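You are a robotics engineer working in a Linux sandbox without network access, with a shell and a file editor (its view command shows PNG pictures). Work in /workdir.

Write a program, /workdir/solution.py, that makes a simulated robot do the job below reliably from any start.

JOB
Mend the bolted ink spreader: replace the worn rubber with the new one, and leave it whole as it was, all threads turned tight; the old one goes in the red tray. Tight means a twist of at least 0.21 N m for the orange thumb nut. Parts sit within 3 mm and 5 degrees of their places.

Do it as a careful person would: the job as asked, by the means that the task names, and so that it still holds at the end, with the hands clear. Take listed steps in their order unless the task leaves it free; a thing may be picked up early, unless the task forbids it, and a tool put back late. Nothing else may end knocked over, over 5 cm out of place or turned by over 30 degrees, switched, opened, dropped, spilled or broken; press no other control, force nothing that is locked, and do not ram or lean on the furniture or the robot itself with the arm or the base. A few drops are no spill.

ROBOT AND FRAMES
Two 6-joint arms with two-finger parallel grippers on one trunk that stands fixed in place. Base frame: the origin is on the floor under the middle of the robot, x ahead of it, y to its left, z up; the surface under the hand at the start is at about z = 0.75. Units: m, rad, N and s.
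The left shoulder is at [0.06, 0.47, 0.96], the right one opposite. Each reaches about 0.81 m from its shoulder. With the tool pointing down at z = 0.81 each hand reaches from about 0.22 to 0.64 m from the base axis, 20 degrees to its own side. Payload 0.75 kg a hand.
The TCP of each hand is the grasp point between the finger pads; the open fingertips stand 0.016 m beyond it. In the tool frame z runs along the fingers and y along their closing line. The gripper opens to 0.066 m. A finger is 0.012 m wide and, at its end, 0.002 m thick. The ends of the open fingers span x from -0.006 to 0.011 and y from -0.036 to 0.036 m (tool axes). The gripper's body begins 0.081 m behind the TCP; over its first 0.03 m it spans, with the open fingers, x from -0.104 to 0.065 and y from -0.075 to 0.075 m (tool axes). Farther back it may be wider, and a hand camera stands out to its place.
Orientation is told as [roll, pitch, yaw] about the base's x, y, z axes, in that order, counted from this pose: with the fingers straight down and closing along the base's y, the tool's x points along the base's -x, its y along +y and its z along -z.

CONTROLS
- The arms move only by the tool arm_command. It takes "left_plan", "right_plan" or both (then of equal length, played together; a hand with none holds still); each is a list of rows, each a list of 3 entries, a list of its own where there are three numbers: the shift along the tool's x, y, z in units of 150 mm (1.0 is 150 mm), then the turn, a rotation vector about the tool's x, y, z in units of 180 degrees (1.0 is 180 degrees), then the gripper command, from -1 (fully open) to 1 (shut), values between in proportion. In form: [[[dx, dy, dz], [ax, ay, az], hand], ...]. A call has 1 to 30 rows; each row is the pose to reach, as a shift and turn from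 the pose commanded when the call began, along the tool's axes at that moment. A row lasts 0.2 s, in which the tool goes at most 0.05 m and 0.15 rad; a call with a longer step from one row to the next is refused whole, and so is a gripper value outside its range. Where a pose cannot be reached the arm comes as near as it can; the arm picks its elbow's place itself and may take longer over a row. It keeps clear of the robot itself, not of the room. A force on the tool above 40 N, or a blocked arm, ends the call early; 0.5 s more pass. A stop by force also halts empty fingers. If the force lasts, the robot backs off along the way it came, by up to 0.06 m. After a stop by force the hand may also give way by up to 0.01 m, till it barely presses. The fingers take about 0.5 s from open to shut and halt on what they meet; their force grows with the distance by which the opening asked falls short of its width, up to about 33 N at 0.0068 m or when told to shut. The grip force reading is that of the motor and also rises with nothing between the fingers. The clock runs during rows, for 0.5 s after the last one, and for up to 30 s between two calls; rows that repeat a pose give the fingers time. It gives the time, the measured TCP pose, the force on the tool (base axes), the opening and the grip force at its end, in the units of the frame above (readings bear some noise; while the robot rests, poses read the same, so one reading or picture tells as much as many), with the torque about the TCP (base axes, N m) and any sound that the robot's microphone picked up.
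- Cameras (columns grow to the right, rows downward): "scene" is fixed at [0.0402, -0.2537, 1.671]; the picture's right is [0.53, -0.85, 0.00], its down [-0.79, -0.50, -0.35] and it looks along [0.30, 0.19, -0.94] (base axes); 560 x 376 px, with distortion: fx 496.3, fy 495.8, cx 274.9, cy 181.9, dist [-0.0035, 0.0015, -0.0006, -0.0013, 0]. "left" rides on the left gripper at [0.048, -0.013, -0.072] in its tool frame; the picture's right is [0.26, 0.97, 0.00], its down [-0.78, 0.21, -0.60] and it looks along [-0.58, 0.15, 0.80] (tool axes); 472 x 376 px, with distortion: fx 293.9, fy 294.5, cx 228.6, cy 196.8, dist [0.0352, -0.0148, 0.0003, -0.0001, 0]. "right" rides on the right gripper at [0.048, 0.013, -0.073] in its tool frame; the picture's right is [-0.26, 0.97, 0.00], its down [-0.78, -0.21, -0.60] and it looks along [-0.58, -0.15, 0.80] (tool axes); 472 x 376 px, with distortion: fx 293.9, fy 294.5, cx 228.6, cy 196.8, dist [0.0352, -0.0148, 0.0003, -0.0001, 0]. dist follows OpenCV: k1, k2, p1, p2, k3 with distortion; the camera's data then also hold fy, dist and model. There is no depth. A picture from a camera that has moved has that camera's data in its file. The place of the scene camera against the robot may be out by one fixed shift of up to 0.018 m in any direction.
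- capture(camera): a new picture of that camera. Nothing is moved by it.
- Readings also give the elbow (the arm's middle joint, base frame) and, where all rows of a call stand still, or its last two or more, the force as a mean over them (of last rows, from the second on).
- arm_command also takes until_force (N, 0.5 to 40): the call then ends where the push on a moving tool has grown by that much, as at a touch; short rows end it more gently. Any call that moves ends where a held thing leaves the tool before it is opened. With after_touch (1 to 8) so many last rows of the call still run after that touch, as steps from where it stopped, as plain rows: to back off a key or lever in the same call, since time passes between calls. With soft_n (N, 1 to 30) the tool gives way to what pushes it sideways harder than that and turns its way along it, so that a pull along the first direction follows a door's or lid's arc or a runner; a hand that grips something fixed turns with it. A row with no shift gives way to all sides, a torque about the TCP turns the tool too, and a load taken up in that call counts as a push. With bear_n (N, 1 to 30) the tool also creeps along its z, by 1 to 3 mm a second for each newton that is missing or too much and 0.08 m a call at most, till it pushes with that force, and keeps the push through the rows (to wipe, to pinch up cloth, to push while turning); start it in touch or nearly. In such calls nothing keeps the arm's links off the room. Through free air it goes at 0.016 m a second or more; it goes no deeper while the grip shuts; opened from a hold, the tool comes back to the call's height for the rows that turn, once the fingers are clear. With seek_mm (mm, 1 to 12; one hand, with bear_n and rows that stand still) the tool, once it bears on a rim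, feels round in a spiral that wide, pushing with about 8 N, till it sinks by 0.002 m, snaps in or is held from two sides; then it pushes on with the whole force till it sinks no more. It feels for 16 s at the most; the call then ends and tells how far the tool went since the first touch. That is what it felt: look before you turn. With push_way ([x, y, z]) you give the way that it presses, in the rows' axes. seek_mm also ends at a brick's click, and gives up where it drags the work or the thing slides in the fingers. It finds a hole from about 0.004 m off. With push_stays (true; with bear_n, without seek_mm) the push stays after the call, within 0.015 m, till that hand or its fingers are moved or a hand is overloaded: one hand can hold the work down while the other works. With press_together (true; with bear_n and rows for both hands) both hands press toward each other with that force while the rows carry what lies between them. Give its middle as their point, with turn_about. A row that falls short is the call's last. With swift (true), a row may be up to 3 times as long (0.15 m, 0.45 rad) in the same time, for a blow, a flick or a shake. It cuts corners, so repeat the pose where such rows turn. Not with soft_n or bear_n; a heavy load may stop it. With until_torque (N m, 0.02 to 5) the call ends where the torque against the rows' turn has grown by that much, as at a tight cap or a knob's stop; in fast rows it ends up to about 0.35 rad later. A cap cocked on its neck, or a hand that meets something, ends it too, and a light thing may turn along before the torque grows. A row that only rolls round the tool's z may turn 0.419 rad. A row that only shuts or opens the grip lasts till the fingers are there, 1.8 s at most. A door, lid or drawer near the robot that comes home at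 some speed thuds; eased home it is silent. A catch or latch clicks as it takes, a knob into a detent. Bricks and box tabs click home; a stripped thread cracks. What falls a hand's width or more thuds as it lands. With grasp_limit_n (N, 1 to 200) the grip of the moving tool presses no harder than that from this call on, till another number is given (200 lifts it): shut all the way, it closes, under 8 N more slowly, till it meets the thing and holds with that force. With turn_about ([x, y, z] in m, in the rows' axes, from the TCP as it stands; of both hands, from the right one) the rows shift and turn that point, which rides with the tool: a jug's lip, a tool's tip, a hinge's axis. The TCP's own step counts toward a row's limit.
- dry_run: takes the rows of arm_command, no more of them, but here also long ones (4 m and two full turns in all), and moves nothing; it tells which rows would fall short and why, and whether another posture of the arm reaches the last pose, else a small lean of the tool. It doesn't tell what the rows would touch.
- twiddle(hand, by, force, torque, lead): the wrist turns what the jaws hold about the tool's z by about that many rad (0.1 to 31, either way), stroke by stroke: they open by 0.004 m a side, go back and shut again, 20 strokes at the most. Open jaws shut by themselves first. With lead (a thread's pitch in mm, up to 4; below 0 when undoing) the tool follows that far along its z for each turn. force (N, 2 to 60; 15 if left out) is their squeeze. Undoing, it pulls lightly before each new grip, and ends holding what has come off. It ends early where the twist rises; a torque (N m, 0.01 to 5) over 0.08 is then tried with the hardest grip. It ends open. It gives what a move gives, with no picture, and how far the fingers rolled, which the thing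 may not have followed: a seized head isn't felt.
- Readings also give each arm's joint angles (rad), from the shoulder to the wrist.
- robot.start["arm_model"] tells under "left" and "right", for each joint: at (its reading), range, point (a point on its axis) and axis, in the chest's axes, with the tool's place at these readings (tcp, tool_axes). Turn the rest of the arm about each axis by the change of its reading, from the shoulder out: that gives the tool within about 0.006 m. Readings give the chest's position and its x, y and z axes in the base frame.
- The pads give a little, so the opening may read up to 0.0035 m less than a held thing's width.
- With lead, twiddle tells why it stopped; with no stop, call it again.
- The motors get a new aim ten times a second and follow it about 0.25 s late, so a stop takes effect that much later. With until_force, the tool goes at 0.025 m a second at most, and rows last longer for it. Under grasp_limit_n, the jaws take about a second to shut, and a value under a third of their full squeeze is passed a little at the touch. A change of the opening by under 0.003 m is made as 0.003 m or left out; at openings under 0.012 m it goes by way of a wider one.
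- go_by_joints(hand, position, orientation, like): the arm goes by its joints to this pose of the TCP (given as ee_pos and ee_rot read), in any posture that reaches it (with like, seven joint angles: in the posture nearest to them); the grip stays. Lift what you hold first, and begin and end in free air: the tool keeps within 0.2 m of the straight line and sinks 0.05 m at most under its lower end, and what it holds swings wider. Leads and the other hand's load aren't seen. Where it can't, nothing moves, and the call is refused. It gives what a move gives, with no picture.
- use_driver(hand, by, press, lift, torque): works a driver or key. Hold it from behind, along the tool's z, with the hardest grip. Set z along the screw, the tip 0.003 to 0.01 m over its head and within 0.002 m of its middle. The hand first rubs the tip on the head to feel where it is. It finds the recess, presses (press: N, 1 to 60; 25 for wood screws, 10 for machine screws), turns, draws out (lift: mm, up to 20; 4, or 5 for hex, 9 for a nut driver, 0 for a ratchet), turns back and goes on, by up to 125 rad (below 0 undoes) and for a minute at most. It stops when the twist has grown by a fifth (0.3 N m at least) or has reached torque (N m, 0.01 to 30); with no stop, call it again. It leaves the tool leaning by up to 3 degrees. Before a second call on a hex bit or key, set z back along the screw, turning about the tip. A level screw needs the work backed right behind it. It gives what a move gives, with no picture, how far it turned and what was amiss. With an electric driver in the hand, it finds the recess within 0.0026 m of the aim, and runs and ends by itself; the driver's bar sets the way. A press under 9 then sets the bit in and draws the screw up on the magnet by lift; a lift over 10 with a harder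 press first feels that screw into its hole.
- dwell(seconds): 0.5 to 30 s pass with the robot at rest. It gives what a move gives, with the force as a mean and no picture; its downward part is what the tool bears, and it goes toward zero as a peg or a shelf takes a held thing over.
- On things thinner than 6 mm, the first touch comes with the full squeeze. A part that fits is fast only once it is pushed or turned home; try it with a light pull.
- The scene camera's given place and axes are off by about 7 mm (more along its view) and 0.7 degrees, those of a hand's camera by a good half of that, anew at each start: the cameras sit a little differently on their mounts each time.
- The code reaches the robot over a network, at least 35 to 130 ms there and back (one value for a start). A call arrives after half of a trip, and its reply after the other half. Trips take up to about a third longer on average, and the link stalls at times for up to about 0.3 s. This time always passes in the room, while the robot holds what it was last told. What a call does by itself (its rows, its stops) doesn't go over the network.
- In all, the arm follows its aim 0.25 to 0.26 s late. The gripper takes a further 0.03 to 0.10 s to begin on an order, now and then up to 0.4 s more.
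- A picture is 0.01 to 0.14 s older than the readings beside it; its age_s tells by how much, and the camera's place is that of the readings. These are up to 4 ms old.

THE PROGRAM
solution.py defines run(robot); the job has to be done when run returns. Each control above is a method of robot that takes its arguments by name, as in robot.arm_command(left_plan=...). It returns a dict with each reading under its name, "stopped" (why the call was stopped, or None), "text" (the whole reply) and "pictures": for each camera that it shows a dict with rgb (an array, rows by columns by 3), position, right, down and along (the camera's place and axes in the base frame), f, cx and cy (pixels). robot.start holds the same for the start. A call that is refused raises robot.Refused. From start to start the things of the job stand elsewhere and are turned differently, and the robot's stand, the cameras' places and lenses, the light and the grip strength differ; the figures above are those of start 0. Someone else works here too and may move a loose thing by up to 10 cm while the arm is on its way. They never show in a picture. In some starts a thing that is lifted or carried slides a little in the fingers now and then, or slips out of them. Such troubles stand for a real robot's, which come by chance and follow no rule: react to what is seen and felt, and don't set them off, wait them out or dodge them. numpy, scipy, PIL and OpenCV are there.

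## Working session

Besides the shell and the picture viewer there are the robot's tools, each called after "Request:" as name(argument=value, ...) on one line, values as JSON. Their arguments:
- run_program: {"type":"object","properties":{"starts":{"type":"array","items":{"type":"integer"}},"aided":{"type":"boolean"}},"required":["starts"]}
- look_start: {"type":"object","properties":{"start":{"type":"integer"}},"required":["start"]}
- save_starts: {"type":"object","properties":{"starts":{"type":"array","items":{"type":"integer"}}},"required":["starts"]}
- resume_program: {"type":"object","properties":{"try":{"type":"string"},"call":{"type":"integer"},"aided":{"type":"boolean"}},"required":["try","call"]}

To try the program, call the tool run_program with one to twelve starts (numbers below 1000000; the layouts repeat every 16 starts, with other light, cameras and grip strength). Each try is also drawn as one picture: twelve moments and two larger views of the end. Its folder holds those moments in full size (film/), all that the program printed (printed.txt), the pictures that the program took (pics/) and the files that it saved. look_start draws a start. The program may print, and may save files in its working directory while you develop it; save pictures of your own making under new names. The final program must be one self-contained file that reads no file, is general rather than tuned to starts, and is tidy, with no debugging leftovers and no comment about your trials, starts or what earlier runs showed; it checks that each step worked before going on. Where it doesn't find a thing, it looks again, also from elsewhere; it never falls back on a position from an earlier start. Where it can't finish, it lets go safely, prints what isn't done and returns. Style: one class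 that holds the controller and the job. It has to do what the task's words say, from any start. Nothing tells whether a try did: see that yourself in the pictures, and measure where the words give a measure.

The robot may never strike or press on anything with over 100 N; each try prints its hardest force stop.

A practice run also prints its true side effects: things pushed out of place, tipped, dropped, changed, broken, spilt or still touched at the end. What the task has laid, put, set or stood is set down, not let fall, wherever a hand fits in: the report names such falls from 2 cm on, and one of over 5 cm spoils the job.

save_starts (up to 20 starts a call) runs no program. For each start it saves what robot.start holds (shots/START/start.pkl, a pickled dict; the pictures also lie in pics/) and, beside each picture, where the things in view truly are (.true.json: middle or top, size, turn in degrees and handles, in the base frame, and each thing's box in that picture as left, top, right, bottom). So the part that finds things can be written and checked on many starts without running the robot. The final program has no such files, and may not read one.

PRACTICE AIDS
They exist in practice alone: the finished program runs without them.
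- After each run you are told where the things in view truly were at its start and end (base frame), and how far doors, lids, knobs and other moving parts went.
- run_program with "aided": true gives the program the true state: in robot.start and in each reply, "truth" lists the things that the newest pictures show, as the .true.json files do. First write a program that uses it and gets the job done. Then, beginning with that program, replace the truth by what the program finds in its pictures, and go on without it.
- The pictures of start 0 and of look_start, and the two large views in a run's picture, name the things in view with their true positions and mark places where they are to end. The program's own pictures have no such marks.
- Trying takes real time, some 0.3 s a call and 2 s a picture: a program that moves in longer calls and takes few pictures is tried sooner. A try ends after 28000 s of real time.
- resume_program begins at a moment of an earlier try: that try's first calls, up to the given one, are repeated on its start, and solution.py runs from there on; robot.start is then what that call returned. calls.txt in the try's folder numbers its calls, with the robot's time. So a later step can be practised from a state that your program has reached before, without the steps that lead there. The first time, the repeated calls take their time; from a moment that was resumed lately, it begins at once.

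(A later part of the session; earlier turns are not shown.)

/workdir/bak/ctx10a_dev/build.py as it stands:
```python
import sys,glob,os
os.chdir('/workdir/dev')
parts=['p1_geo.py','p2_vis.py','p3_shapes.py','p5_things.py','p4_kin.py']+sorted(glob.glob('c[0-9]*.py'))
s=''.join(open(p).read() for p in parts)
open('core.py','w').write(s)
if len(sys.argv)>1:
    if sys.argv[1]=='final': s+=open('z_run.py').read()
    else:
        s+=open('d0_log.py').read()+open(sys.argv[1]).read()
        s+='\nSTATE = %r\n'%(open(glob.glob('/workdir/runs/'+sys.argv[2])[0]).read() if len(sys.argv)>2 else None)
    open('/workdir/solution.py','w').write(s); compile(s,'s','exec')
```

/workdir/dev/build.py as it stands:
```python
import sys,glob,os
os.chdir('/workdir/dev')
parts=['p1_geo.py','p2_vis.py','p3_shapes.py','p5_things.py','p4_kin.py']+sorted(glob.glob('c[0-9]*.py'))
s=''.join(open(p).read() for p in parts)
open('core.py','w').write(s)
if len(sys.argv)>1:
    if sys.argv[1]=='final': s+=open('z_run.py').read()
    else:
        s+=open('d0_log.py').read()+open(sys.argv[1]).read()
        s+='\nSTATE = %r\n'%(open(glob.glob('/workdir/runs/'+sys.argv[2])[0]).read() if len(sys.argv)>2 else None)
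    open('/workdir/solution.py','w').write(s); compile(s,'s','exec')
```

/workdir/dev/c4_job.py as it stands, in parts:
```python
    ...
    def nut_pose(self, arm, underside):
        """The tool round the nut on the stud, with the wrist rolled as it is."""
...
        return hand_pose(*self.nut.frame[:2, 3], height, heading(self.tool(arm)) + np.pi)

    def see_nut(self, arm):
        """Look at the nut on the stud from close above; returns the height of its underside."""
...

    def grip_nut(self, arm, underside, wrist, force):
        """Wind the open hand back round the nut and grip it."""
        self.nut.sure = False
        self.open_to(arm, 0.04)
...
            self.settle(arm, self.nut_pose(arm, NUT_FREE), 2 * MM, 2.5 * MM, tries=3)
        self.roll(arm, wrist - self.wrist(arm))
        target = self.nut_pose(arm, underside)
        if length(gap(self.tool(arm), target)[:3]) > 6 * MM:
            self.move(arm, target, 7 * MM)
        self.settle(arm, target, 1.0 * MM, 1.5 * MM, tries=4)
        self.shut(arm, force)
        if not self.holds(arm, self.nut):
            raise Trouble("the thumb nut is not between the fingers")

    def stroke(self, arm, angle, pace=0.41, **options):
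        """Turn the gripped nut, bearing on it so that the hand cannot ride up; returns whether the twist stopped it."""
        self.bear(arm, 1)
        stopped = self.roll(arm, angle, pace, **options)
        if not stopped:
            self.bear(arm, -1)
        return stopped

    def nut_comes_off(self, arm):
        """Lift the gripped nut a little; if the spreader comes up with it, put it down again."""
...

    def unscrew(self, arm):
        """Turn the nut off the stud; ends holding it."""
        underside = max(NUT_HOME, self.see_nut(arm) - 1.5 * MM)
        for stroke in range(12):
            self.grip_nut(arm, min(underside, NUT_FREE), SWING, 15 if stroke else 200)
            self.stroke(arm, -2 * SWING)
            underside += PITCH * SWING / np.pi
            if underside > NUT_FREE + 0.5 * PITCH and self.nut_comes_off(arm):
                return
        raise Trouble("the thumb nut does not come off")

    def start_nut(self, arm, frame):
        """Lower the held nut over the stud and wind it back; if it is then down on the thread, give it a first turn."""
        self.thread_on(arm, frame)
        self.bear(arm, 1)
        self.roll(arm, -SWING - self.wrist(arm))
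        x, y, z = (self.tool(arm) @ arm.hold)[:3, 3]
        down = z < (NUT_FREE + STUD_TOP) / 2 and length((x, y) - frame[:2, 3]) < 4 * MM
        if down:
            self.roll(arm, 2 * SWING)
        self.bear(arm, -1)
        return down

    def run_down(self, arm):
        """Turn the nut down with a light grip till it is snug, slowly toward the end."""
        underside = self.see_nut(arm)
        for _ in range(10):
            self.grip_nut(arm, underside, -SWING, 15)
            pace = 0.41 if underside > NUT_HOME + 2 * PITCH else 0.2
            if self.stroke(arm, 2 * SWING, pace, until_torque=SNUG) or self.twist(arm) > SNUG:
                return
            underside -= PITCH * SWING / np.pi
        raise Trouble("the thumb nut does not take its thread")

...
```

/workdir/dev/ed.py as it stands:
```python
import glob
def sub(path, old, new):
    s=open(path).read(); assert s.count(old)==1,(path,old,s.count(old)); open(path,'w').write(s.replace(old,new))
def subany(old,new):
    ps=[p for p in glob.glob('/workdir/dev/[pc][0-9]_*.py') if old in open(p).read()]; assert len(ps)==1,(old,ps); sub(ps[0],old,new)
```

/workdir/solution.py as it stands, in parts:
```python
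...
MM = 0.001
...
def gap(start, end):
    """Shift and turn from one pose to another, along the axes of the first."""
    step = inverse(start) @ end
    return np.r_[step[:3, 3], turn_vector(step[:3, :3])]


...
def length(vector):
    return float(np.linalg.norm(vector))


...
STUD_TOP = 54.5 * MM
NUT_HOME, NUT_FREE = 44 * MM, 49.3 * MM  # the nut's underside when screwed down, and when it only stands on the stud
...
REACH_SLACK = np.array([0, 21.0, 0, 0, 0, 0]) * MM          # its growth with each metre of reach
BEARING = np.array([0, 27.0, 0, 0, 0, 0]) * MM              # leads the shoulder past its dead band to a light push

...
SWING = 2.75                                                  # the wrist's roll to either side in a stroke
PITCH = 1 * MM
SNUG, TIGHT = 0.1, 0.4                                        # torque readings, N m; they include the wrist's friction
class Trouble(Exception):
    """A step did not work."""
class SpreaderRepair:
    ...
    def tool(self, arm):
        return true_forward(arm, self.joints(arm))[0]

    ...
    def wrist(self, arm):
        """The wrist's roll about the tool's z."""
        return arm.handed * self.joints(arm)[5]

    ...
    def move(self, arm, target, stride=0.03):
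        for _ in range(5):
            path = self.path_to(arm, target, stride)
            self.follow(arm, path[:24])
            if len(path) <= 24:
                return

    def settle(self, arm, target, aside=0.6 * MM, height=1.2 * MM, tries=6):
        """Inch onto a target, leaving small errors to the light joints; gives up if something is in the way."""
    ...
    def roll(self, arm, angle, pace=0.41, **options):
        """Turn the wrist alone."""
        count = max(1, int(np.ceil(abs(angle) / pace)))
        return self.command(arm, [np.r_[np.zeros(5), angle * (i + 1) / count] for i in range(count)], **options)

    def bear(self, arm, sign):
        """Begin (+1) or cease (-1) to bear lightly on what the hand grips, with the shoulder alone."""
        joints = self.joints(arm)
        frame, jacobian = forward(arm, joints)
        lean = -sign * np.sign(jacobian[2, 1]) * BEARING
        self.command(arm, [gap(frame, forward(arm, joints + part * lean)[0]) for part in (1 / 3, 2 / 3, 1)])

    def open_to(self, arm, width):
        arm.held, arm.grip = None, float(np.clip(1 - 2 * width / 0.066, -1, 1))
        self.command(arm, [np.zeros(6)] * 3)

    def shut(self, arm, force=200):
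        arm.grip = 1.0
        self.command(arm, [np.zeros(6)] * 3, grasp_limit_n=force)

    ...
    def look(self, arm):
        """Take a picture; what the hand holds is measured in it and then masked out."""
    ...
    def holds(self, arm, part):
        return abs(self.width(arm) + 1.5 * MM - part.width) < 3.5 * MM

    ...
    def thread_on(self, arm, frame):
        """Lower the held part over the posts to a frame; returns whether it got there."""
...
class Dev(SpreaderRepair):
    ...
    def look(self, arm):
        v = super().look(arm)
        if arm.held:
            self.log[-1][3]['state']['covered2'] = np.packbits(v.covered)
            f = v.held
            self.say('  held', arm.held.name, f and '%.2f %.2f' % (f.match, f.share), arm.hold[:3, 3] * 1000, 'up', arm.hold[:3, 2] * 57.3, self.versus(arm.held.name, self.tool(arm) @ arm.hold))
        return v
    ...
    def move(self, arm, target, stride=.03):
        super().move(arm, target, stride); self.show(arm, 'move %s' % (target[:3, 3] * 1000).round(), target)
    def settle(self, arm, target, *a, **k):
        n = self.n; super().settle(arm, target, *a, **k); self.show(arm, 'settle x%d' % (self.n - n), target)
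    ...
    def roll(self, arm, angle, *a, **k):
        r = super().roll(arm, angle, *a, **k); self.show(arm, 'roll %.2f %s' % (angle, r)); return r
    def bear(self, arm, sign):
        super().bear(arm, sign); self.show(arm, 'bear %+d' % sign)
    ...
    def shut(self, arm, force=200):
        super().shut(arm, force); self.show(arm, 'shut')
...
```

```bash
cd /workdir/dev; cat > /tmp/fix3.py <<'EOF'
import sys; sys.path.insert(0,'/workdir/dev')
from ed import *
subany('[0, 27.0, 0, 0, 0, 0]','[0, 23.0, 0, 0, 0, 0]')
s=open('/workdir/dev/c4_job.py').read()
a=s.index('    def grip_nut('); b=s.index('    def stroke(')
s=s[:a]+'''    def grip_nut(self, arm, underside, wrist, force):
        """Wind the open hand back round the nut, clear of the bar, and grip the nut at the right height."""
        self.nut.sure = False
        for _ in range(4):
            self.open_to(arm, 0.04)
            if self.tool(arm)[2, 3] < self.nut_pose(arm, NUT_HOME)[2, 3] - 2.5 * MM:
                self.settle(arm, self.nut_pose(arm, NUT_FREE), 2 * MM, 2.5 * MM, tries=3)
            self.roll(arm, wrist - self.wrist(arm))
            target = self.nut_pose(arm, underside)
            if length(gap(self.tool(arm), target)[:3]) > 6 * MM:
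                self.move(arm, target, 7 * MM)
            self.settle(arm, target, 1.0 * MM, 1.5 * MM, tries=4)
            self.shut(arm, force)
            if not self.holds(arm, self.nut):
                break
            if -2.5 * MM < self.tool(arm)[2, 3] - target[2, 3] < 4.5 * MM:
                return
        raise Trouble("the thumb nut is not well between the fingers")

'''+s[b:]
a=s.index('    def unscrew('); b=s.index('    def run_down(')
s=s[:a]+'''    def unscrew(self, arm):
        """Turn the nut off the stud, till the thread is run out or the nut balks at its end; ends holding it."""
        underside = max(NUT_HOME, self.see_nut(arm) - 1.5 * MM)
        for count in range(12):
            self.grip_nut(arm, min(underside, NUT_FREE), SWING, 15 if count else 200)
            limits = {"until_torque": 2 * SNUG} if underside > NUT_FREE - 2 * PITCH else {}
            balked = self.stroke(arm, -2 * SWING, **limits)
            underside += PITCH * SWING / np.pi
            if (balked or underside > NUT_FREE + 0.5 * PITCH) and self.nut_comes_off(arm):
                return
        raise Trouble("the thumb nut does not come off")

    def start_nut(self, arm, frame):
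        """Lower the held nut over the stud; if it is seen to be down on the thread, turn it in before letting go."""
        self.thread_on(arm, frame)
        self.bear(arm, 1)
        self.look(arm)
        x, y, z = (self.tool(arm) @ arm.hold)[:3, 3]
        down = z < (NUT_FREE + STUD_TOP) / 2 and length((x, y) - frame[:2, 3]) < 4 * MM
        if not (down and self.roll(arm, min(3.0, SWING - self.wrist(arm)), until_torque=2 * SNUG)):
            self.bear(arm, -1)
        return down

'''+s[b:]
open('/workdir/dev/c4_job.py','w').write(s)
EOF
python3 /tmp/fix3.py && python3 build.py final && awk 'length>120' /workdir/solution.py; sed -n 1,135p c4_job.py
```

```text
    # ------------------------------------------------------------ the nut

    def nut_pose(self, arm, underside):
        """The tool round the nut on the stud, with the wrist rolled as it is."""
        height = self.spreader.frame[2, 3] + max(underside, NUT_HOME + 3 * MM) + self.nut.tips + 0.016
        return hand_pose(*self.nut.frame[:2, 3], height, heading(self.tool(arm)) + np.pi)

    def see_nut(self, arm):
        """Look at the nut on the stud from close above; returns the height of its underside."""
        self.open_to(arm, self.nut.opening)
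        for attempt in range(2):
            self.travel(arm, shift(z=0.022) @ self.nut_pose(arm, NUT_HOME))
            self.nut.sure = False
            if not (self.sight(self.nut, self.look(arm), NEAR) and self.lies_at(self.nut, self.nut_seat)):
                raise Trouble("the thumb nut is not seen on the stud")
            x, y, z = (inverse(self.spreader.frame) @ self.nut.frame)[:3, 3]
            if attempt or length((x, y)) < 4 * MM and z < STUD_TOP - 1.5 * MM:
                return z
            self.inspect(3)

    def grip_nut(self, arm, underside, wrist, force):
        """Wind the open hand back round the nut, clear of the bar, and grip the nut at the right height."""
        self.nut.sure = False
        for _ in range(4):
            self.open_to(arm, 0.04)
            if self.tool(arm)[2, 3] < self.nut_pose(arm, NUT_HOME)[2, 3] - 2.5 * MM:
                self.settle(arm, self.nut_pose(arm, NUT_FREE), 2 * MM, 2.5 * MM, tries=3)
            self.roll(arm, wrist - self.wrist(arm))
            target = self.nut_pose(arm, underside)
            if length(gap(self.tool(arm), target)[:3]) > 6 * MM:
                self.move(arm, target, 7 * MM)
            self.settle(arm, target, 1.0 * MM, 1.5 * MM, tries=4)
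            self.shut(arm, force)
            if not self.holds(arm, self.nut):
                break
            if -2.5 * MM < self.tool(arm)[2, 3] - target[2, 3] < 4.5 * MM:
                return
        raise Trouble("the thumb nut is not well between the fingers")

    def stroke(self, arm, angle, pace=0.41, **options):
        """Turn the gripped nut, bearing on it so that the hand cannot ride up; returns whether the twist stopped it."""
        self.bear(arm, 1)
        stopped = self.roll(arm, angle, pace, **options)
        if not stopped:
            self.bear(arm, -1)
        return stopped

    def nut_comes_off(self, arm):
        """Lift the gripped nut a little; if the spreader comes up with it, put it down again."""
        start, spreader = self.tool(arm), self.spreader.frame
        self.nut.frame = start @ inverse(hand_pose(0, 0, self.nut.tips + 0.016, np.pi / 2))
        self.take(arm, self.nut)
        self.draw_off(arm)
        seen = self.sight(self.spreader, self.check_hold(arm), NEAR)
        free = not seen or seen.frame[2, 3] - spreader[2, 3] < 3 * MM
        self.spreader.frame = spreader
        if not free:
            self.creep(arm, start, start[:3, 3] - self.tool(arm)[:3, 3])
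            self.open_to(arm, 0.04)
        return free

    def unscrew(self, arm):
        """Turn the nut off the stud, till the thread is run out or the nut balks at its end; ends holding it."""
        underside = max(NUT_HOME, self.see_nut(arm) - 1.5 * MM)
        for count in range(12):
            self.grip_nut(arm, min(underside, NUT_FREE), SWING, 15 if count else 200)
            limits = {"until_torque": 2 * SNUG} if underside > NUT_FREE - 2 * PITCH else {}
            balked = self.stroke(arm, -2 * SWING, **limits)
            underside += PITCH * SWING / np.pi
            if (balked or underside > NUT_FREE + 0.5 * PITCH) and self.nut_comes_off(arm):
                return
        raise Trouble("the thumb nut does not come off")

    def start_nut(self, arm, frame):
        """Lower the held nut over the stud; if it is seen to be down on the thread, turn it in before letting go."""
        self.thread_on(arm, frame)
        self.bear(arm, 1)
        self.look(arm)
        x, y, z = (self.tool(arm) @ arm.hold)[:3, 3]
        down = z < (NUT_FREE + STUD_TOP) / 2 and length((x, y) - frame[:2, 3]) < 4 * MM
        if not (down and self.roll(arm, min(3.0, SWING - self.wrist(arm)), until_torque=2 * SNUG)):
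            self.bear(arm, -1)
        return down

    def run_down(self, arm):
        """Turn the nut down with a light grip till it is snug, slowly toward the end."""
        underside = self.see_nut(arm)
        for _ in range(10):
            self.grip_nut(arm, underside, -SWING, 15)
            pace = 0.41 if underside > NUT_HOME + 2 * PITCH else 0.2
            if self.stroke(arm, 2 * SWING, pace, until_torque=SNUG) or self.twist(arm) > SNUG:
                return
            underside -= PITCH * SWING / np.pi
        raise Trouble("the thumb nut does not take its thread")

    def tighten(self, arm):
        """Turn the snug nut on in small steps, with the full grip, till it reads tight."""
        if self.see_nut(arm) > NUT_HOME + 2.5 * MM:
            raise Trouble("the thumb nut binds before it is down")
        self.grip_nut(arm, NUT_HOME, min(self.wrist(arm), 0.5), 200)
        self.bear(arm, 1)
        twists = [0.0]
        for _ in range(32):
            self.roll(arm, 0.07 if max(twists[-2:]) < 0.75 * TIGHT else 0.035)
            twists.append(self.twist(arm))
            if np.mean(twists[-2:]) > TIGHT or twists[-1] > 1.2 * TIGHT:
                self.bear(arm, -1)
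                return
        raise Trouble("the thumb nut does not get tight")

    def take_nut_off(self):
        if not self.working.held and self.lies_at(self.nut, self.nut_seat):
            self.spreader.shape, self.main.goal = spreader_shape(2), self.nut.rest
            self.unscrew(self.main)
        self.bring(self.nut, self.nut.rest)

    def put_nut_on(self):
        self.bring(self.nut, self.nut_seat)
        self.run_down(self.main)
        self.tighten(self.main)
        self.see_nut(self.main)

    # ------------------------------------------------------------ the handle

    def reseat(self, arm):
        """Slide the handle, which has ridden up on the jig's blocks, back till it drops between them."""
        frame, middle = self.spreader.frame, np.array([0.031, 0, 0.013])
        self.handle.frame = frame @ shift(0.056, 0, 0.025)
        ways = sorted(self.grips(self.handle, self.handle.frame), key=lambda way: way[0])
        grips = [self.handle.frame @ grip for _, grip in ways]
        grip = next((grip for grip in grips if within_reach(arm, self.raised(arm, grip))), None)
        if grip is None:
            raise Trouble("the handle is out of reach")
        self.open_to(arm, self.handle.opening)
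```

```bash
cd /workdir/dev; ls; cat build.py; wc -l ../solution.py; cat c4_job.py
```

```text
ba.py
base.py
build.py
c1_arm.py
c2_look.py
c3_hand.py
c4_job.py
core.py
d0_log.py
dv.py
e1.py
e10.py
e11.py
e12.py
e13.py
e14.py
e2.py
e20.py
e21.py
e22.py
e23.py
e24.py
e25.py
e26.py
e27.py
e28.py
e3.py
e4.py
e5.py
e6.py
e7.py
e8.py
e9.py
ed.py
fit0.py
fits3.pkl
kin.py
mounts3.pkl
moves.pkl
p1_geo.py
p2_vis.py
p3_shapes.py
p4_kin.py
p5_things.py
play.py
plot.py
sh.py
steps.pkl
t1.py
t10.py
t11.py
t12.py
t13.py
t14.py
t15.py
t16.py
t17.py
t18.py
t19.py
t2.py
t20.py
t21.py
t22.py
t23.py
t24.py
t25.py
t26.py
t27.py
t28.py
t29.py
t3.py
t30.py
t31.py
t32.py
t33.py
t34.py
t35.py
t36.py
t37.py
t38.py
t39.py
t4.py
t40.py
t41.py
t42.py
t43.py
t44.py
t45.py
t46.py
t47.py
t48.py
t49.py
t5.py
t50.py
t51.py
t52.py
t6.py
t6b.py
t7.py
t8.py
t9.py
tools.py
traydata.pkl
z_run.py
import sys,glob,os
os.chdir('/workdir/dev')
parts=['p1_geo.py','p2_vis.py','p3_shapes.py','p5_things.py','p4_kin.py']+sorted(glob.glob('c[0-9]*.py'))
s=''.join(open(p).read() for p in parts)
open('core.py','w').write(s)
if len(sys.argv)>1:
    if sys.argv[1]=='final': s+=open('z_run.py').read()
    else:
        s+=open('d0_log.py').read()+open(sys.argv[1]).read()
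        s+='\nSTATE = %r\n'%(open(glob.glob('/workdir/runs/'+sys.argv[2])[0]).read() if len(sys.argv)>2 else None)
    open('/workdir/solution.py','w').write(s); compile(s,'s','exec')
1491 ../solution.py

    # ------------------------------------------------------------ the nut

    def nut_pose(self, arm, underside):
        """The tool round the nut on the stud, with the wrist rolled as it is."""
        height = self.spreader.frame[2, 3] + max(underside, NUT_HOME + 3 * MM) + self.nut.tips + 0.016
        return hand_pose(*self.nut.frame[:2, 3], height, heading(self.tool(arm)) + np.pi)

    def see_nut(self, arm):
        """Look at the nut on the stud from close above; returns the height of its underside."""
        self.open_to(arm, self.nut.opening)
        for attempt in range(2):
            self.travel(arm, shift(z=0.022) @ self.nut_pose(arm, NUT_HOME))
            self.nut.sure = False
            if not (self.sight(self.nut, self.look(arm), NEAR) and self.lies_at(self.nut, self.nut_seat)):
                raise Trouble("the thumb nut is not seen on the stud")
            x, y, z = (inverse(self.spreader.frame) @ self.nut.frame)[:3, 3]
            if attempt or length((x, y)) < 4 * MM and z < STUD_TOP - 1.5 * MM:
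                return z
            self.inspect(3)

    def grip_nut(self, arm, underside, wrist, force):
        """Wind the open hand back round the nut, clear of the bar, and grip the nut at the right height."""
        self.nut.sure = False
        for _ in range(4):
            self.open_to(arm, 0.04)
            if self.tool(arm)[2, 3] < self.nut_pose(arm, NUT_HOME)[2, 3] - 2.5 * MM:
                self.settle(arm, self.nut_pose(arm, NUT_FREE), 2 * MM, 2.5 * MM, tries=3)
            self.roll(arm, wrist - self.wrist(arm))
            target = self.nut_pose(arm, underside)
            if length(gap(self.tool(arm), target)[:3]) > 6 * MM:
                self.move(arm, target, 7 * MM)
            self.settle(arm, target, 1.0 * MM, 1.5 * MM, tries=4)
            self.shut(arm, force)
            if not self.holds(arm, self.nut):
                break
            if -2.5 * MM < self.tool(arm)[2, 3] - target[2, 3] < 4.5 * MM:
                return
        raise Trouble("the thumb nut is not well between the fingers")

    def stroke(self, arm, angle, pace=0.41, **options):
        """Turn the gripped nut, bearing on it so that the hand cannot ride up; returns whether the twist stopped it."""
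        self.bear(arm, 1)
        stopped = self.roll(arm, angle, pace, **options)
        if not stopped:
            self.bear(arm, -1)
        return stopped

    def nut_comes_off(self, arm):
        """Lift the gripped nut a little; if the spreader comes up with it, put it down again."""
        start, spreader = self.tool(arm), self.spreader.frame
        self.nut.frame = start @ inverse(hand_pose(0, 0, self.nut.tips + 0.016, np.pi / 2))
        self.take(arm, self.nut)
        self.draw_off(arm)
        seen = self.sight(self.spreader, self.check_hold(arm), NEAR)
        free = not seen or seen.frame[2, 3] - spreader[2, 3] < 3 * MM
        self.spreader.frame = spreader
        if not free:
            self.creep(arm, start, start[:3, 3] - self.tool(arm)[:3, 3])
            self.open_to(arm, 0.04)
        return free

    def unscrew(self, arm):
        """Turn the nut off the stud, till the thread is run out or the nut balks at its end; ends holding it."""
        underside = max(NUT_HOME, self.see_nut(arm) - 1.5 * MM)
        for count in range(12):
            self.grip_nut(arm, min(underside, NUT_FREE), SWING, 15 if count else 200)
            limits = {"until_torque": 2 * SNUG} if underside > NUT_FREE - 2 * PITCH else {}
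            balked = self.stroke(arm, -2 * SWING, **limits)
            underside += PITCH * SWING / np.pi
            if (balked or underside > NUT_FREE + 0.5 * PITCH) and self.nut_comes_off(arm):
                return
        raise Trouble("the thumb nut does not come off")

    def start_nut(self, arm, frame):
        """Lower the held nut over the stud; if it is seen to be down on the thread, turn it in before letting go."""
        self.thread_on(arm, frame)
        self.bear(arm, 1)
        self.look(arm)
        x, y, z = (self.tool(arm) @ arm.hold)[:3, 3]
        down = z < (NUT_FREE + STUD_TOP) / 2 and length((x, y) - frame[:2, 3]) < 4 * MM
        if not (down and self.roll(arm, min(3.0, SWING - self.wrist(arm)), until_torque=2 * SNUG)):
            self.bear(arm, -1)
        return down

    def run_down(self, arm):
        """Turn the nut down with a light grip till it is snug, slowly toward the end."""
        underside = self.see_nut(arm)
        for _ in range(10):
            self.grip_nut(arm, underside, -SWING, 15)
            pace = 0.41 if underside > NUT_HOME + 2 * PITCH else 0.2
            if self.stroke(arm, 2 * SWING, pace, until_torque=SNUG) or self.twist(arm) > SNUG:
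                return
            underside -= PITCH * SWING / np.pi
        raise Trouble("the thumb nut does not take its thread")

    def tighten(self, arm):
        """Turn the snug nut on in small steps, with the full grip, till it reads tight."""
        if self.see_nut(arm) > NUT_HOME + 2.5 * MM:
            raise Trouble("the thumb nut binds before it is down")
        self.grip_nut(arm, NUT_HOME, min(self.wrist(arm), 0.5), 200)
        self.bear(arm, 1)
        twists = [0.0]
        for _ in range(32):
            self.roll(arm, 0.07 if max(twists[-2:]) < 0.75 * TIGHT else 0.035)
            twists.append(self.twist(arm))
            if np.mean(twists[-2:]) > TIGHT or twists[-1] > 1.2 * TIGHT:
                self.bear(arm, -1)
                return
        raise Trouble("the thumb nut does not get tight")

    def take_nut_off(self):
        if not self.working.held and self.lies_at(self.nut, self.nut_seat):
            self.spreader.shape, self.main.goal = spreader_shape(2), self.nut.rest
            self.unscrew(self.main)
        self.bring(self.nut, self.nut.rest)

    def put_nut_on(self):
        self.bring(self.nut, self.nut_seat)
        self.run_down(self.main)
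        self.tighten(self.main)
        self.see_nut(self.main)

    # ------------------------------------------------------------ the handle

    def reseat(self, arm):
        """Slide the handle, which has ridden up on the jig's blocks, back till it drops between them."""
        frame, middle = self.spreader.frame, np.array([0.031, 0, 0.013])
        self.handle.frame = frame @ shift(0.056, 0, 0.025)
        ways = sorted(self.grips(self.handle, self.handle.frame), key=lambda way: way[0])
        grips = [self.handle.frame @ grip for _, grip in ways]
        grip = next((grip for grip in grips if within_reach(arm, self.raised(arm, grip))), None)
        if grip is None:
            raise Trouble("the handle is out of reach")
        self.open_to(arm, self.handle.opening)
        self.travel(arm, grip)
        self.settle(arm, self.raised(arm, grip), 1 * MM, 3 * MM)
        self.move(arm, grip, 7 * MM)
        self.shut(arm, 10)
        off = (carry(frame, middle) - middle) * [1, 1, 0]
        back = shift(*middle - 1.5 * MM * unit(off)) @ spin(z=-heading(frame)) @ shift(*-middle - off)
        self.move(arm, back @ grip, 1.5 * MM)
        self.open_to(arm, self.handle.opening)
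        self.rise(arm)

    def inspect(self, layers):
        """See that the spreader, with this many parts on it, sits in its jig."""
        arm, used, self.spreader.shape = self.main, [], spreader_shape(layers)
        for _ in range(4):
            target = self.viewpoint(arm, carry(self.spreader.frame, self.spreader.shape.marks), 0.085, used)
            if target is None:
                break
            used.append(target)
            self.travel(arm, target)
            if self.sight(self.spreader, self.look(arm), NEAR):
                if np.all(np.abs(gap(shift(z=NUT_HOME), self.spreader.frame @ shift(z=NUT_HOME))) < SEATED):
                    self.spreader.frame = levelled(self.spreader.frame @ shift(z=NUT_HOME))
                    return
                if len(used) > 1:
                    self.reseat(arm)
        raise Trouble("the spreader is not seen sitting in its jig")

    def prepare_for(self, part):
        """Inspect the spreader before a part goes on, unless that part lies astray on it and hides it."""
        layers = (self.new, self.bar, self.nut).index(part)
        self.spreader.shape = spreader_shape(layers)
        if length(part.frame[:2, 3]) > 0.08:
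            self.inspect(layers)

    # ------------------------------------------------------------ the whole

    def set_out(self):
        """Where the parts are, where they are to go, and where they rest meanwhile, in front of the jig."""
        side = 1 if self.main.side == "left" else -1
        bench = SimpleNamespace(name="bench", shape=None, frame=np.eye(4), sure=True)
        self.nut.rest = make_goal(bench, turns_of(shift(-0.1, 0.075 * side), 8), (20, 20, 6, 200, 200, 500))
        self.bar.rest = make_goal(bench, turns_of(shift(-0.1, -0.025 * side), 2), (15, 15, 6, 100, 150, 200))
        self.bar_on_edge.rest = self.bar.rest
        self.worn.rest = self.new.rest = make_goal(self.bar, turns_of(shift(z=0.01), 2), np.zeros(6))
        self.in_tray = make_goal(self.tray, turns_of(shift(z=0.004) @ spin(z=np.pi / 2), 2), (33, 22, 6, 70, 120, 500))
        self.rubber_seat = make_goal(self.spreader, [shift(-0.011, 0, 0.025)], (2.5, 2.5, 2.5, 30, 60, 35), 2.5)
        self.bar_seat = make_goal(self.spreader, turns_of(shift(z=0.034), 2), (2.5, 2.5, 2.5, 30, 80, 35))
        self.nut_seat = make_goal(self.spreader, turns_of(shift(z=NUT_FREE), 8), (11, 11, 15, 300, 300, 500))
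        self.worn.frame, self.bar.frame = self.rubber_seat.places[0], self.bar_seat.places[0]
        self.nut.frame = shift(z=NUT_HOME)
        self.worn.sure = self.bar.sure = self.nut.sure = True

    def steps(self):
        return [("look over the bench", self.survey),
                ("find the spreader", self.find_bearings),
                ("take the thumb nut off", self.take_nut_off),
                ("check the spreader", lambda: self.inspect(2)),
                ("take the clamp bar off", lambda: self.bring_bar(self.bar.rest)),
                ("check the spreader", lambda: self.inspect(1)),
                ("lay the worn rubber in the red tray", lambda: self.bring(self.worn, self.in_tray)),
                ("put the new rubber on", lambda: self.bring(self.new, self.rubber_seat)),
                ("put the clamp bar on", lambda: self.bring_bar(self.bar_seat)),
                ("screw the thumb nut on tight", self.put_nut_on),
                ("check the whole spreader", lambda: self.inspect(3))]

    def persist(self, step):
        """Do a step, beginning it anew after each mishap; returns whether it got done."""
        for attempt in range(12):
            try:
                if attempt and self.working:
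                    self.recover(self.working)
                step()
                return True
            except (Trouble, self.robot.Refused) as error:
                self.note(error)
        return False

    def note(self, error):
        print("Mishap:", error)

    def stand_back(self):
        """Set down what is still held and take the hand away."""
        arm = self.working
        if arm is None:
            return
        if arm.held:
            self.set_down(arm)
        self.open_to(arm, max(0.04, self.width(arm)))
        self.park(arm)

    def mend(self):
        steps = self.steps()
        while steps and self.persist(steps[0][1]):
            steps.pop(0)
        self.persist(self.stand_back)
        if steps:
            print("Not done:", "; ".join(words for words, _ in steps))
        else:
            print("The spreader is mended and the worn rubber lies in the red tray.")
```

```bash
cd /workdir/dev; mkdir -p ../bak/ctx11a_dev; cp *.py ../bak/ctx11a_dev/; cat e20.py; cat d0_log.py; python3 build.py e20.py; cat c3_hand.py
```

```text
def experiment(x):
    x.mend()


import pickle, base64, zlib, traceback, time
np.set_printoptions(precision=2, suppress=True, linewidth=170)
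_fit_near = fit_near
FITS = []
def fit_near(view, shape, frame, doubt):
    f = _fit_near(view, shape, frame, doubt)
    if len(FITS) < 4000: FITS.append((getattr(view, 'n', 0), shape, frame, doubt, f and (f.frame, f.match, f.share, f.tint)))
    return f
class Dev(SpreaderRepair):
    def __init__(self, robot, state=None):
        self.log = []; self.out = open('dev.txt', 'w'); self.n = 0
        super().__init__(robot)
        if state is not None:
            self.__dict__.update(pickle.loads(zlib.decompress(base64.b64decode(state))))
            self.robot = robot; self.readings.update(robot.start)
    def say(self, *a):
        print('[%d %.0fs]' % (self.n, self.readings['clock']), *a, file=self.out, flush=True)
    def note(self, e):
        self.say('TROUBLE', e); print(self.n, str(e)[:150])
    def call(self, control, **k):
        r = super().call(control, **k); self.n += 1
        rr = {a: b for a, b in r.items() if a != 'pictures'}
        if control == 'capture':
            rr['picture'] = {**r['pictures'][k['camera']]}; rr['picture']['rgb'] = np.array(rr['picture']['rgb'], np.uint8)
        self.log.append((self.n, control, k, rr))
        extra = ' / '.join(l for l in r['text'].split('\n') if l and not l.startswith(('left_', 'right_', 'chest', 'clock')))
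        if r.get('stopped') or control not in ('arm_command', 'capture') or any(x in k for x in ('bear_n', 'until_torque')) or 'sound' in extra.lower() or 'heard' in extra.lower():
            self.say(control, {a: b for a, b in k.items() if 'plan' not in a}, 'STOP:', r.get('stopped'), '|', extra)
        return r
    def view_of(self, arm, picture):
        v = super().view_of(arm, picture); v.n = self.n
        if self.log:
            self.log[-1][3]['state'] = dict(camera=v.camera, joints=v.joints, mount=arm.mount, offsets=arm.offsets, width=self.width(arm), covered=np.packbits(v.covered), side=arm.side, base=arm.base)
        return v
    def look(self, arm):
        v = super().look(arm)
        if arm.held:
            self.log[-1][3]['state']['covered2'] = np.packbits(v.covered)
            f = v.held
            self.say('  held', arm.held.name, f and '%.2f %.2f' % (f.match, f.share), arm.hold[:3, 3] * 1000, 'up', arm.hold[:3, 2] * 57.3, self.versus(arm.held.name, self.tool(arm) @ arm.hold))
        return v
    NAMES = {'spreader': ('spreader handle', (31, 0, 33.3)), 'red tray': ('red tray', (0, 0, 14)), 'thumb nut': ('orange thumb nut', (0, 0, 8)), 'clamp bar': ('clamp bar', (0, 0, 5)), 'worn rubber': ('worn rubber', (0, 0, 4.5)), 'new rubber': ('new rubber', (0, 0, 4.5))}
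    def versus(self, name, frame):
        T = {t['name']: t for t in self.readings.get('truth') or [] if 'centre' in t}
        if 'spreader jig' in T: self.S0 = np.array(T['spreader jig']['centre']) - (.02, 0, .012)
        n, c = self.NAMES[name]
        if n not in T or not hasattr(self, 'S0'): return ''
        return 'err %s tilt %s' % ((carry(frame, np.array(c) * MM) - (np.array(T[n]['centre']) - self.S0)) * 1000, T[n]['tilt'])
    def sight(self, thing, view, doubt, around=None):
        f = super().sight(thing, view, doubt, around)
        self.say('  sight', thing.name, *(['%.2f %.2f %.2f' % (f.match, f.share, f.tint), f.frame[:3, 3] * 1000, np.degrees(turn_vector(f.frame[:3, :3])), self.versus(thing.name, f.frame)] if f else ['NONE']))
        return f
    def show(self, arm, tag, target=None):
        T = self.tool(arm)
        e = base_gap(target, T) * 1000 if target is not None else T[:3, 3] * 1000
        self.say(tag, arm.side[0], e, 'q6 %.2f' % self.wrist(arm), 'F', self.reading(arm, 'contact_force'), 'M', self.reading(arm, 'torque'), 'w %.1f' % (self.width(arm) * 1000), self.reading(arm, 'grip_force'))
    def move(self, arm, target, stride=.03):
        super().move(arm, target, stride); self.show(arm, 'move %s' % (target[:3, 3] * 1000).round(), target)
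    def settle(self, arm, target, *a, **k):
        n = self.n; super().settle(arm, target, *a, **k); self.show(arm, 'settle x%d' % (self.n - n), target)
    def creep(self, arm, target, *a, **k):
        self.trace = []; r = super().creep(arm, target, *a, **k)
        self.say('   trace', ' '.join('(%.1f %.1f %.1f)' % tuple(((t - target)[:3, 3] * 1000)) for t in self.trace)); self.trace = None
        self.show(arm, 'creep %s %s' % ((target[:3, 3] * 1000).round(), r), target); return r
    def follow(self, arm, path):
        super().follow(arm, path)
        if getattr(self, 'trace', None) is not None: self.trace.append(self.tool(arm))
    def roll(self, arm, angle, *a, **k):
        r = super().roll(arm, angle, *a, **k); self.show(arm, 'roll %.2f %s' % (angle, r)); return r
    def bear(self, arm, sign):
        super().bear(arm, sign); self.show(arm, 'bear %+d' % sign)
    def start_nut(self, arm, frame):
        r = super().start_nut(arm, frame); self.say('START_NUT', r, (self.tool(arm) @ arm.hold)[:3, 3] * 1000); return r
    def shut(self, arm, force=200):
        super().shut(arm, force); self.show(arm, 'shut')
    def persist(self, step):
        r = super().persist(step); self.k = getattr(self, 'k', 0) + 1
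        self.mark('s%02d' % self.k); self.save(); return r
    def steps(self):
        return super().steps()[getattr(self, 'k', 0):]
    def plan(self, part, goal):
        r = super().plan(part, goal)
        self.say('PLAN', part.name, '->', goal.base.name, r and (r[0].side, r[1][:3, 3] * 1000, r[1][:3, 2], r[1][:3, 0]))
        return r
    def take_bearings(self, arm):
        super().take_bearings(arm); self.say('BEARINGS', arm.side, 'offsets', arm.offsets * 1000, 'fingers %.2f' % arm.fingers.match, 'S', inverse(arm.base)[:3, 3] * 1000, '%.1f' % np.degrees(heading(arm.base)))
    def mark(self, name):
        d = {a: b for a, b in self.__dict__.items() if a not in ('log', 'out', 'robot')}
        d['readings'] = {a: b for a, b in self.readings.items() if a not in ('pictures', 'truth', 'text')}
        views = {s: a.view for s, a in self.arms.items()}
        for a in self.arms.values(): a.view = a.view and SimpleNamespace(**{k: getattr(a.view, k) for k in ('focal', 'middle', 'dist', 'size', 'covered')})
        open('state_%s_%d.txt' % (name, self.n), 'wb').write(base64.b64encode(zlib.compress(pickle.dumps(d))))
        for s, a in self.arms.items(): a.view = views[s]
        self.say('MARK', name)
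    def save(self):
        pickle.dump(self.log, open('log.pkl', 'wb')); pickle.dump(FITS, open('fits.pkl', 'wb'))
def run(robot):
    x = Dev(robot, STATE); t = time.time()
    try: experiment(x)
    except Exception: x.say(traceback.format_exc()); print(traceback.format_exc()[-400:])
    finally: x.save(); print('calls', x.n, 'clock', x.readings['clock'], 'real %.0f' % (time.time() - t))

    # ------------------------------------------------------------ handling

    def crowding(self, part, points):
        """How many millimetres these points reach into the things round a part."""
        things = (self.spreader, self.tray, self.nut, self.bar, self.worn, self.new)
        return max(intrusion(points, thing) for thing in things if thing is not part and thing.frame is not None) / MM

    def grips(self, part, frame):
        """Ways to hold a part that lies at a frame, as (cost, the tool's pose in the part's frame)."""
        symmetry, alongs, back = (8, [0.0], 0.0) if part is self.nut else (2, np.arange(-4, 5) * 0.01, 3 * MM)
        ways = [(abs(along) / 0.02 + abs(lean) / 0.15,
                 turned @ shift(y=along, z=part.tips + 5 * MM * abs(lean)) @ spin(x=lean)
                 @ hand_pose(0, 0, 0.016, np.pi / 2) @ shift(x=-back))
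                for turned in turns_of(np.eye(4), symmetry) for along in alongs for lean in np.arange(-3, 4) * 0.12]
        sweep = finger_sweep(part)
        return [(price + self.crowding(part, carry(frame @ grip, sweep)), grip) for price, grip in ways]

    def drag(self, part, way):
        """Press the shut fingertips on a part and draw it along a level way."""
        top = part.frame @ shift(z=part.shape.top)
        choices = [(arm, levelled(top, top[2, 3] + 2 * MM) @ hand_pose(0, 0, 0.016, yaw) @ shift(x=-4 * MM))
                   for arm in (self.working, self.other(self.working)) for yaw in (np.pi / 2, -np.pi / 2)]
        arm, target = min(choices, key=lambda choice: (not within_reach(*choice), leaflet_overlap(choice[1])))
        part.sure = False
        self.travel(arm, target)
        self.shut(arm)
        self.move(arm, target, 0.01)
        self.settle(arm, target, 1.5 * MM, 2 * MM, tries=4)
        slide = gap(target, shift(*way) @ target)
        self.command(arm, [slide * max(0, row) / 12 for row in range(-10, 13)], bear_n=4)
        self.rise(arm)
        self.open_to(arm, 0.066)

    def make_room(self, part):
        """If a part lies so near something that the fingers have no room, drag it clear; returns whether it did."""
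        def cost(way):
            frame = shift(*way) @ part.frame
            return (min(price for price, _ in self.grips(part, frame))
                    + self.crowding(part, carry(frame, part.shape.spots * [1, 1, 0.5])))

        ways = np.array([(0.025, 0, 0), (-0.025, 0, 0), (0, 0.04, 0), (0, -0.04, 0)]) @ levelled(part.frame)[:3, :3].T
        way = min(ways, key=cost)
        helps = part.frame[2, 3] < 0.02 and cost(way) < cost(np.zeros(3)) - 2
        if helps:
            self.drag(part, way)
        return helps

    def plan(self, part, goal):
        """The handiest arm and grip to take a part to a goal in one go; None if there is none."""
        choices = []
        for price, grip in self.grips(part, part.frame):
            start = part.frame @ grip
            price += sum(3 * np.exp(-length(gap(other, start) / ([0.015] * 3 + [0.5] * 3)) ** 2)
                         for _, other in part.failed)
            for place in goal.places:
                end = goal.base.frame @ place @ grip
                overlap = max(leaflet_overlap(start), leaflet_overlap(end))
                turning = 0.1 * length(gap(start, end)[3:])
                choices += [(price + 100 * overlap + turning + 0.3 * (arm is not self.working)
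                             + 0.5 * sum(side == arm.side for side, _ in part.failed)
                             + (part is self.nut and arm is not self.main)
                             + 0.05 * length(gap(self.tool(arm), start)[3:])
                             + 10 * max(0.0, shoulder_span(arm, end[:3, 3]) - 0.55), arm, grip, place)
                            for arm in self.arms.values() if overlap < 0.035]
        for price, arm, grip, place in sorted(choices, key=lambda choice: choice[0]):
            poses = [frame @ grip for frame in (part.frame, goal.base.frame @ place)]
            if price <= goal.limit + 3 * len(part.failed) and all(
                    within_reach(arm, shift(z=rise) @ target) for target in poses for rise in (0, 0.1 - target[2, 3])):
                return arm, grip
        return None

    def holds(self, arm, part):
        return abs(self.width(arm) + 1.5 * MM - part.width) < 3.5 * MM

    def pick(self, arm, part, grip):
        """Look at a part from close above, grip it, lift it and measure how it lies in the hand."""
        expected, part.sure = part.frame, False
        self.travel(arm, shift(z=0.045) @ expected @ grip @ shift(x=0.01))
        if not self.sight(part, self.look(arm), NEAR, expected[:2, 3]):
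            raise Trouble(f"the {part.name} is not where it was")
        twins = turns_of(part.frame, round(2 * np.pi / part.shape.headings))
        part.frame = min(twins, key=lambda twin: length(gap(expected, twin)))
        if length((part.frame - expected)[:3, 3]) > 0.02 or length(gap(expected, part.frame)[3:]) > 0.4:
            raise Trouble(f"the {part.name} has moved")
        target, part.sure = part.frame @ grip, False
        part.failed.append((arm.side, target))
        self.open_to(arm, part.opening)
        above = target @ shift(z=-0.014)
        self.move(arm, above, 0.015)
        self.settle(arm, above, 2 * MM, 2 * MM)
        if gap(above, self.tool(arm))[2] < -6 * MM:
            raise Trouble(f"something is in the way to the {part.name}")
        self.move(arm, target, 7 * MM)
        self.settle(arm, target, 1 * MM, 1 * MM, tries=5)
        if not self.sight(part, self.look(arm), CLOSE):
            raise Trouble(f"the {part.name} is not between the fingers")
        part.sure = False
        if gap(part.frame @ grip, self.tool(arm))[2] < -4 * MM:
            raise Trouble(f"the fingers do not get down beside the {part.name}")
        self.shut(arm, 15 if part is self.nut else 200)
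        if not self.holds(arm, part):
            raise Trouble(f"the {part.name} was not gripped")
        self.take(arm, part)
        self.rise(arm)
        self.check_hold(arm)
        part.failed.pop()

    def take(self, arm, part):
        """Note how a part that has just been gripped lies in the hand."""
        arm.held, arm.hold, arm.misses = part, inverse(self.tool(arm)) @ part.frame, 0
        arm.hold[1, 3] = 0.0

    def check_hold(self, arm):
        view = self.look(arm)
        if not (self.holds(arm, arm.held) and view.held):
            raise Trouble(f"the {arm.held.name} is not well in the hand")
        return view

    def handiest(self, arm, goal):
        """The place of a goal that the hand reaches best, as it holds the part."""
        def cost(place):
            target = goal.base.frame @ place @ inverse(arm.hold)
            return (10 * (not within_reach(arm, target)) + 100 * leaflet_overlap(target)
                    + 0.1 * length(gap(self.tool(arm), target)[3:]))

        return min(goal.places, key=cost)

    def face_goal(self, arm, base, place):
        """Bring the held part beside its place on a base, and measure both in one picture."""
        used = []
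        for attempt in range(4):
            over = self.raised(arm, base.frame @ place @ inverse(arm.hold))
            if base.shape is None:
                self.travel(arm, over)
                self.check_hold(arm)
                return
            choices = [(10 * length((x, y, z)), shift(x, y, z) @ over) for z in (0, 0.03, 0.06)
                       for x in np.arange(-4, 5) * 0.015 for y in np.arange(-3, 4) * 0.02]
            target = self.best_view(arm, carry(base.frame, base.shape.marks), choices, used)
            if target is None:
                break
            used.append(target)
            self.travel(arm, target)
            expected, view = base.frame[:2, 3], self.check_hold(arm)
            if base is self.spreader:
                seen = self.sight(base, view, NEAR if attempt > 1 else IN_JIG)
            else:
                seen = self.sight(base, view, NEAR, expected if attempt else None)
            if seen and length(base.frame[:2, 3] - expected) < 0.02:
                return
        base.sure = base is self.spreader
        raise Trouble(f"the {base.name} is not seen")

    def lay(self, arm, frame):
        """Lower the held part to a frame; returns whether it got there."""
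        target = frame @ inverse(arm.hold)
        self.travel(arm, target)
        self.move(arm, shift(z=0.012) @ target, 0.015)
        self.settle(arm, shift(z=0.012) @ target, 2 * MM, 2 * MM, tries=2)
        self.move(arm, shift(z=-1.5 * MM) @ target, 4 * MM)
        return length((self.tool(arm) - target)[:3, 3]) < 0.01

    def thread_on(self, arm, frame):
        """Lower the held part over the posts to a frame; returns whether it got there."""
        target, upward = frame @ inverse(arm.hold), frame[:3, 2]
        rise = STUD_TOP + 3.5 * MM - frame[2, 3]
        above = shift(*upward * rise) @ target
        self.move(arm, shift(z=6 * MM) @ above, 0.015)
        self.move(arm, above, 0.015)
        self.settle(arm, above, 0.5 * MM, tries=8)
        self.creep(arm, shift(z=-1.5 * MM) @ target, -upward * (rise + 1.5 * MM))
        return self.tool(arm)[2, 3] - target[2, 3] < 7 * MM

    def let_go(self, arm):
        part = arm.held
        part.frame = self.tool(arm) @ arm.hold
        self.open_to(arm, part.opening)
        self.rise(arm)

    def set_down(self, arm):
        """Lay the held part at its resting place, by feel alone."""
        rest = arm.held.rest
        self.lay(arm, rest.base.frame @ self.handiest(arm, rest))
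        self.let_go(arm)

    def put(self, arm, goal):
        """Put the held part at a goal and see where it has come to lie."""
        part, place = arm.held, self.handiest(arm, goal)
        self.face_goal(arm, goal.base, place)
        lower = self.start_nut if goal is self.nut_seat else self.thread_on if goal.base is self.spreader else self.lay
        if not lower(arm, goal.base.frame @ place):
            raise Trouble(f"the {part.name} does not get down to its place on the {goal.base.name}")
        self.let_go(arm)
        self.sight(part, self.look(arm), NEAR)
        goal.base.sure = goal.base is not self.tray

    def lies_at(self, part, goal):
        """Whether a part lies at a goal; it is looked for first if that is in doubt."""
        self.locate(part)
        self.locate(goal.base)
        return any(np.all(np.abs(gap(goal.base.frame @ place, part.frame)) < goal.leeway) for place in goal.places)

    def bring(self, part, goal):
        """Take a part to a goal, by way of its resting place if no hand reaches both ends."""
        for _ in range(4):
            arm = self.working
            if not arm.held:
                if self.lies_at(part, goal):
                    return
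                if self.make_room(part):
                    continue
                leg, found = goal, self.plan(part, goal)
                if not found:
                    leg, found = part.rest, self.plan(part, part.rest)
                if not found:
                    part.sure = False
                    raise Trouble(f"the {part.name} is out of reach")
                if leg.base is self.spreader:
                    self.prepare_for(part)
                arm, grip = found
                arm.goal = leg
                self.pick(arm, part, grip)
            self.put(arm, arm.goal)
        if not self.lies_at(part, goal):
            raise Trouble(f"the {part.name} does not stay in its place")

    def bring_bar(self, goal):
        """Take the bar to a goal. If a fall has left it on its edge, it is first tipped over at its resting place."""
        bar, upright = self.bar, self.bar_on_edge
        if not (self.working.held or bar.sure or self.seek(bar)):
            bar.frame, upright.frame, upright.sure = None, shift(0.024, 0, 0.025), False
            self.bring(upright, upright.rest)
            self.drag(upright, (0.016, 0, 0))
            bar.frame = upright.frame
        self.bring(bar, goal)

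    def recover(self, arm):
        """After a mishap: lift the hand clear; open it if it is empty, set down a load that keeps failing."""
        self.command(arm, [np.zeros(6)] * 3)
        if arm.held and self.width(arm) > 6 * MM:
            arm.misses += 1
            if arm.misses >= 3:
                self.set_down(arm)
        else:
            if arm.held:
                arm.held.frame = levelled(self.tool(arm) @ arm.hold, 0.01)
            self.open_to(arm, min(0.066, max(0.04, self.width(arm) + 0.012)))
        self.rise(arm)
```

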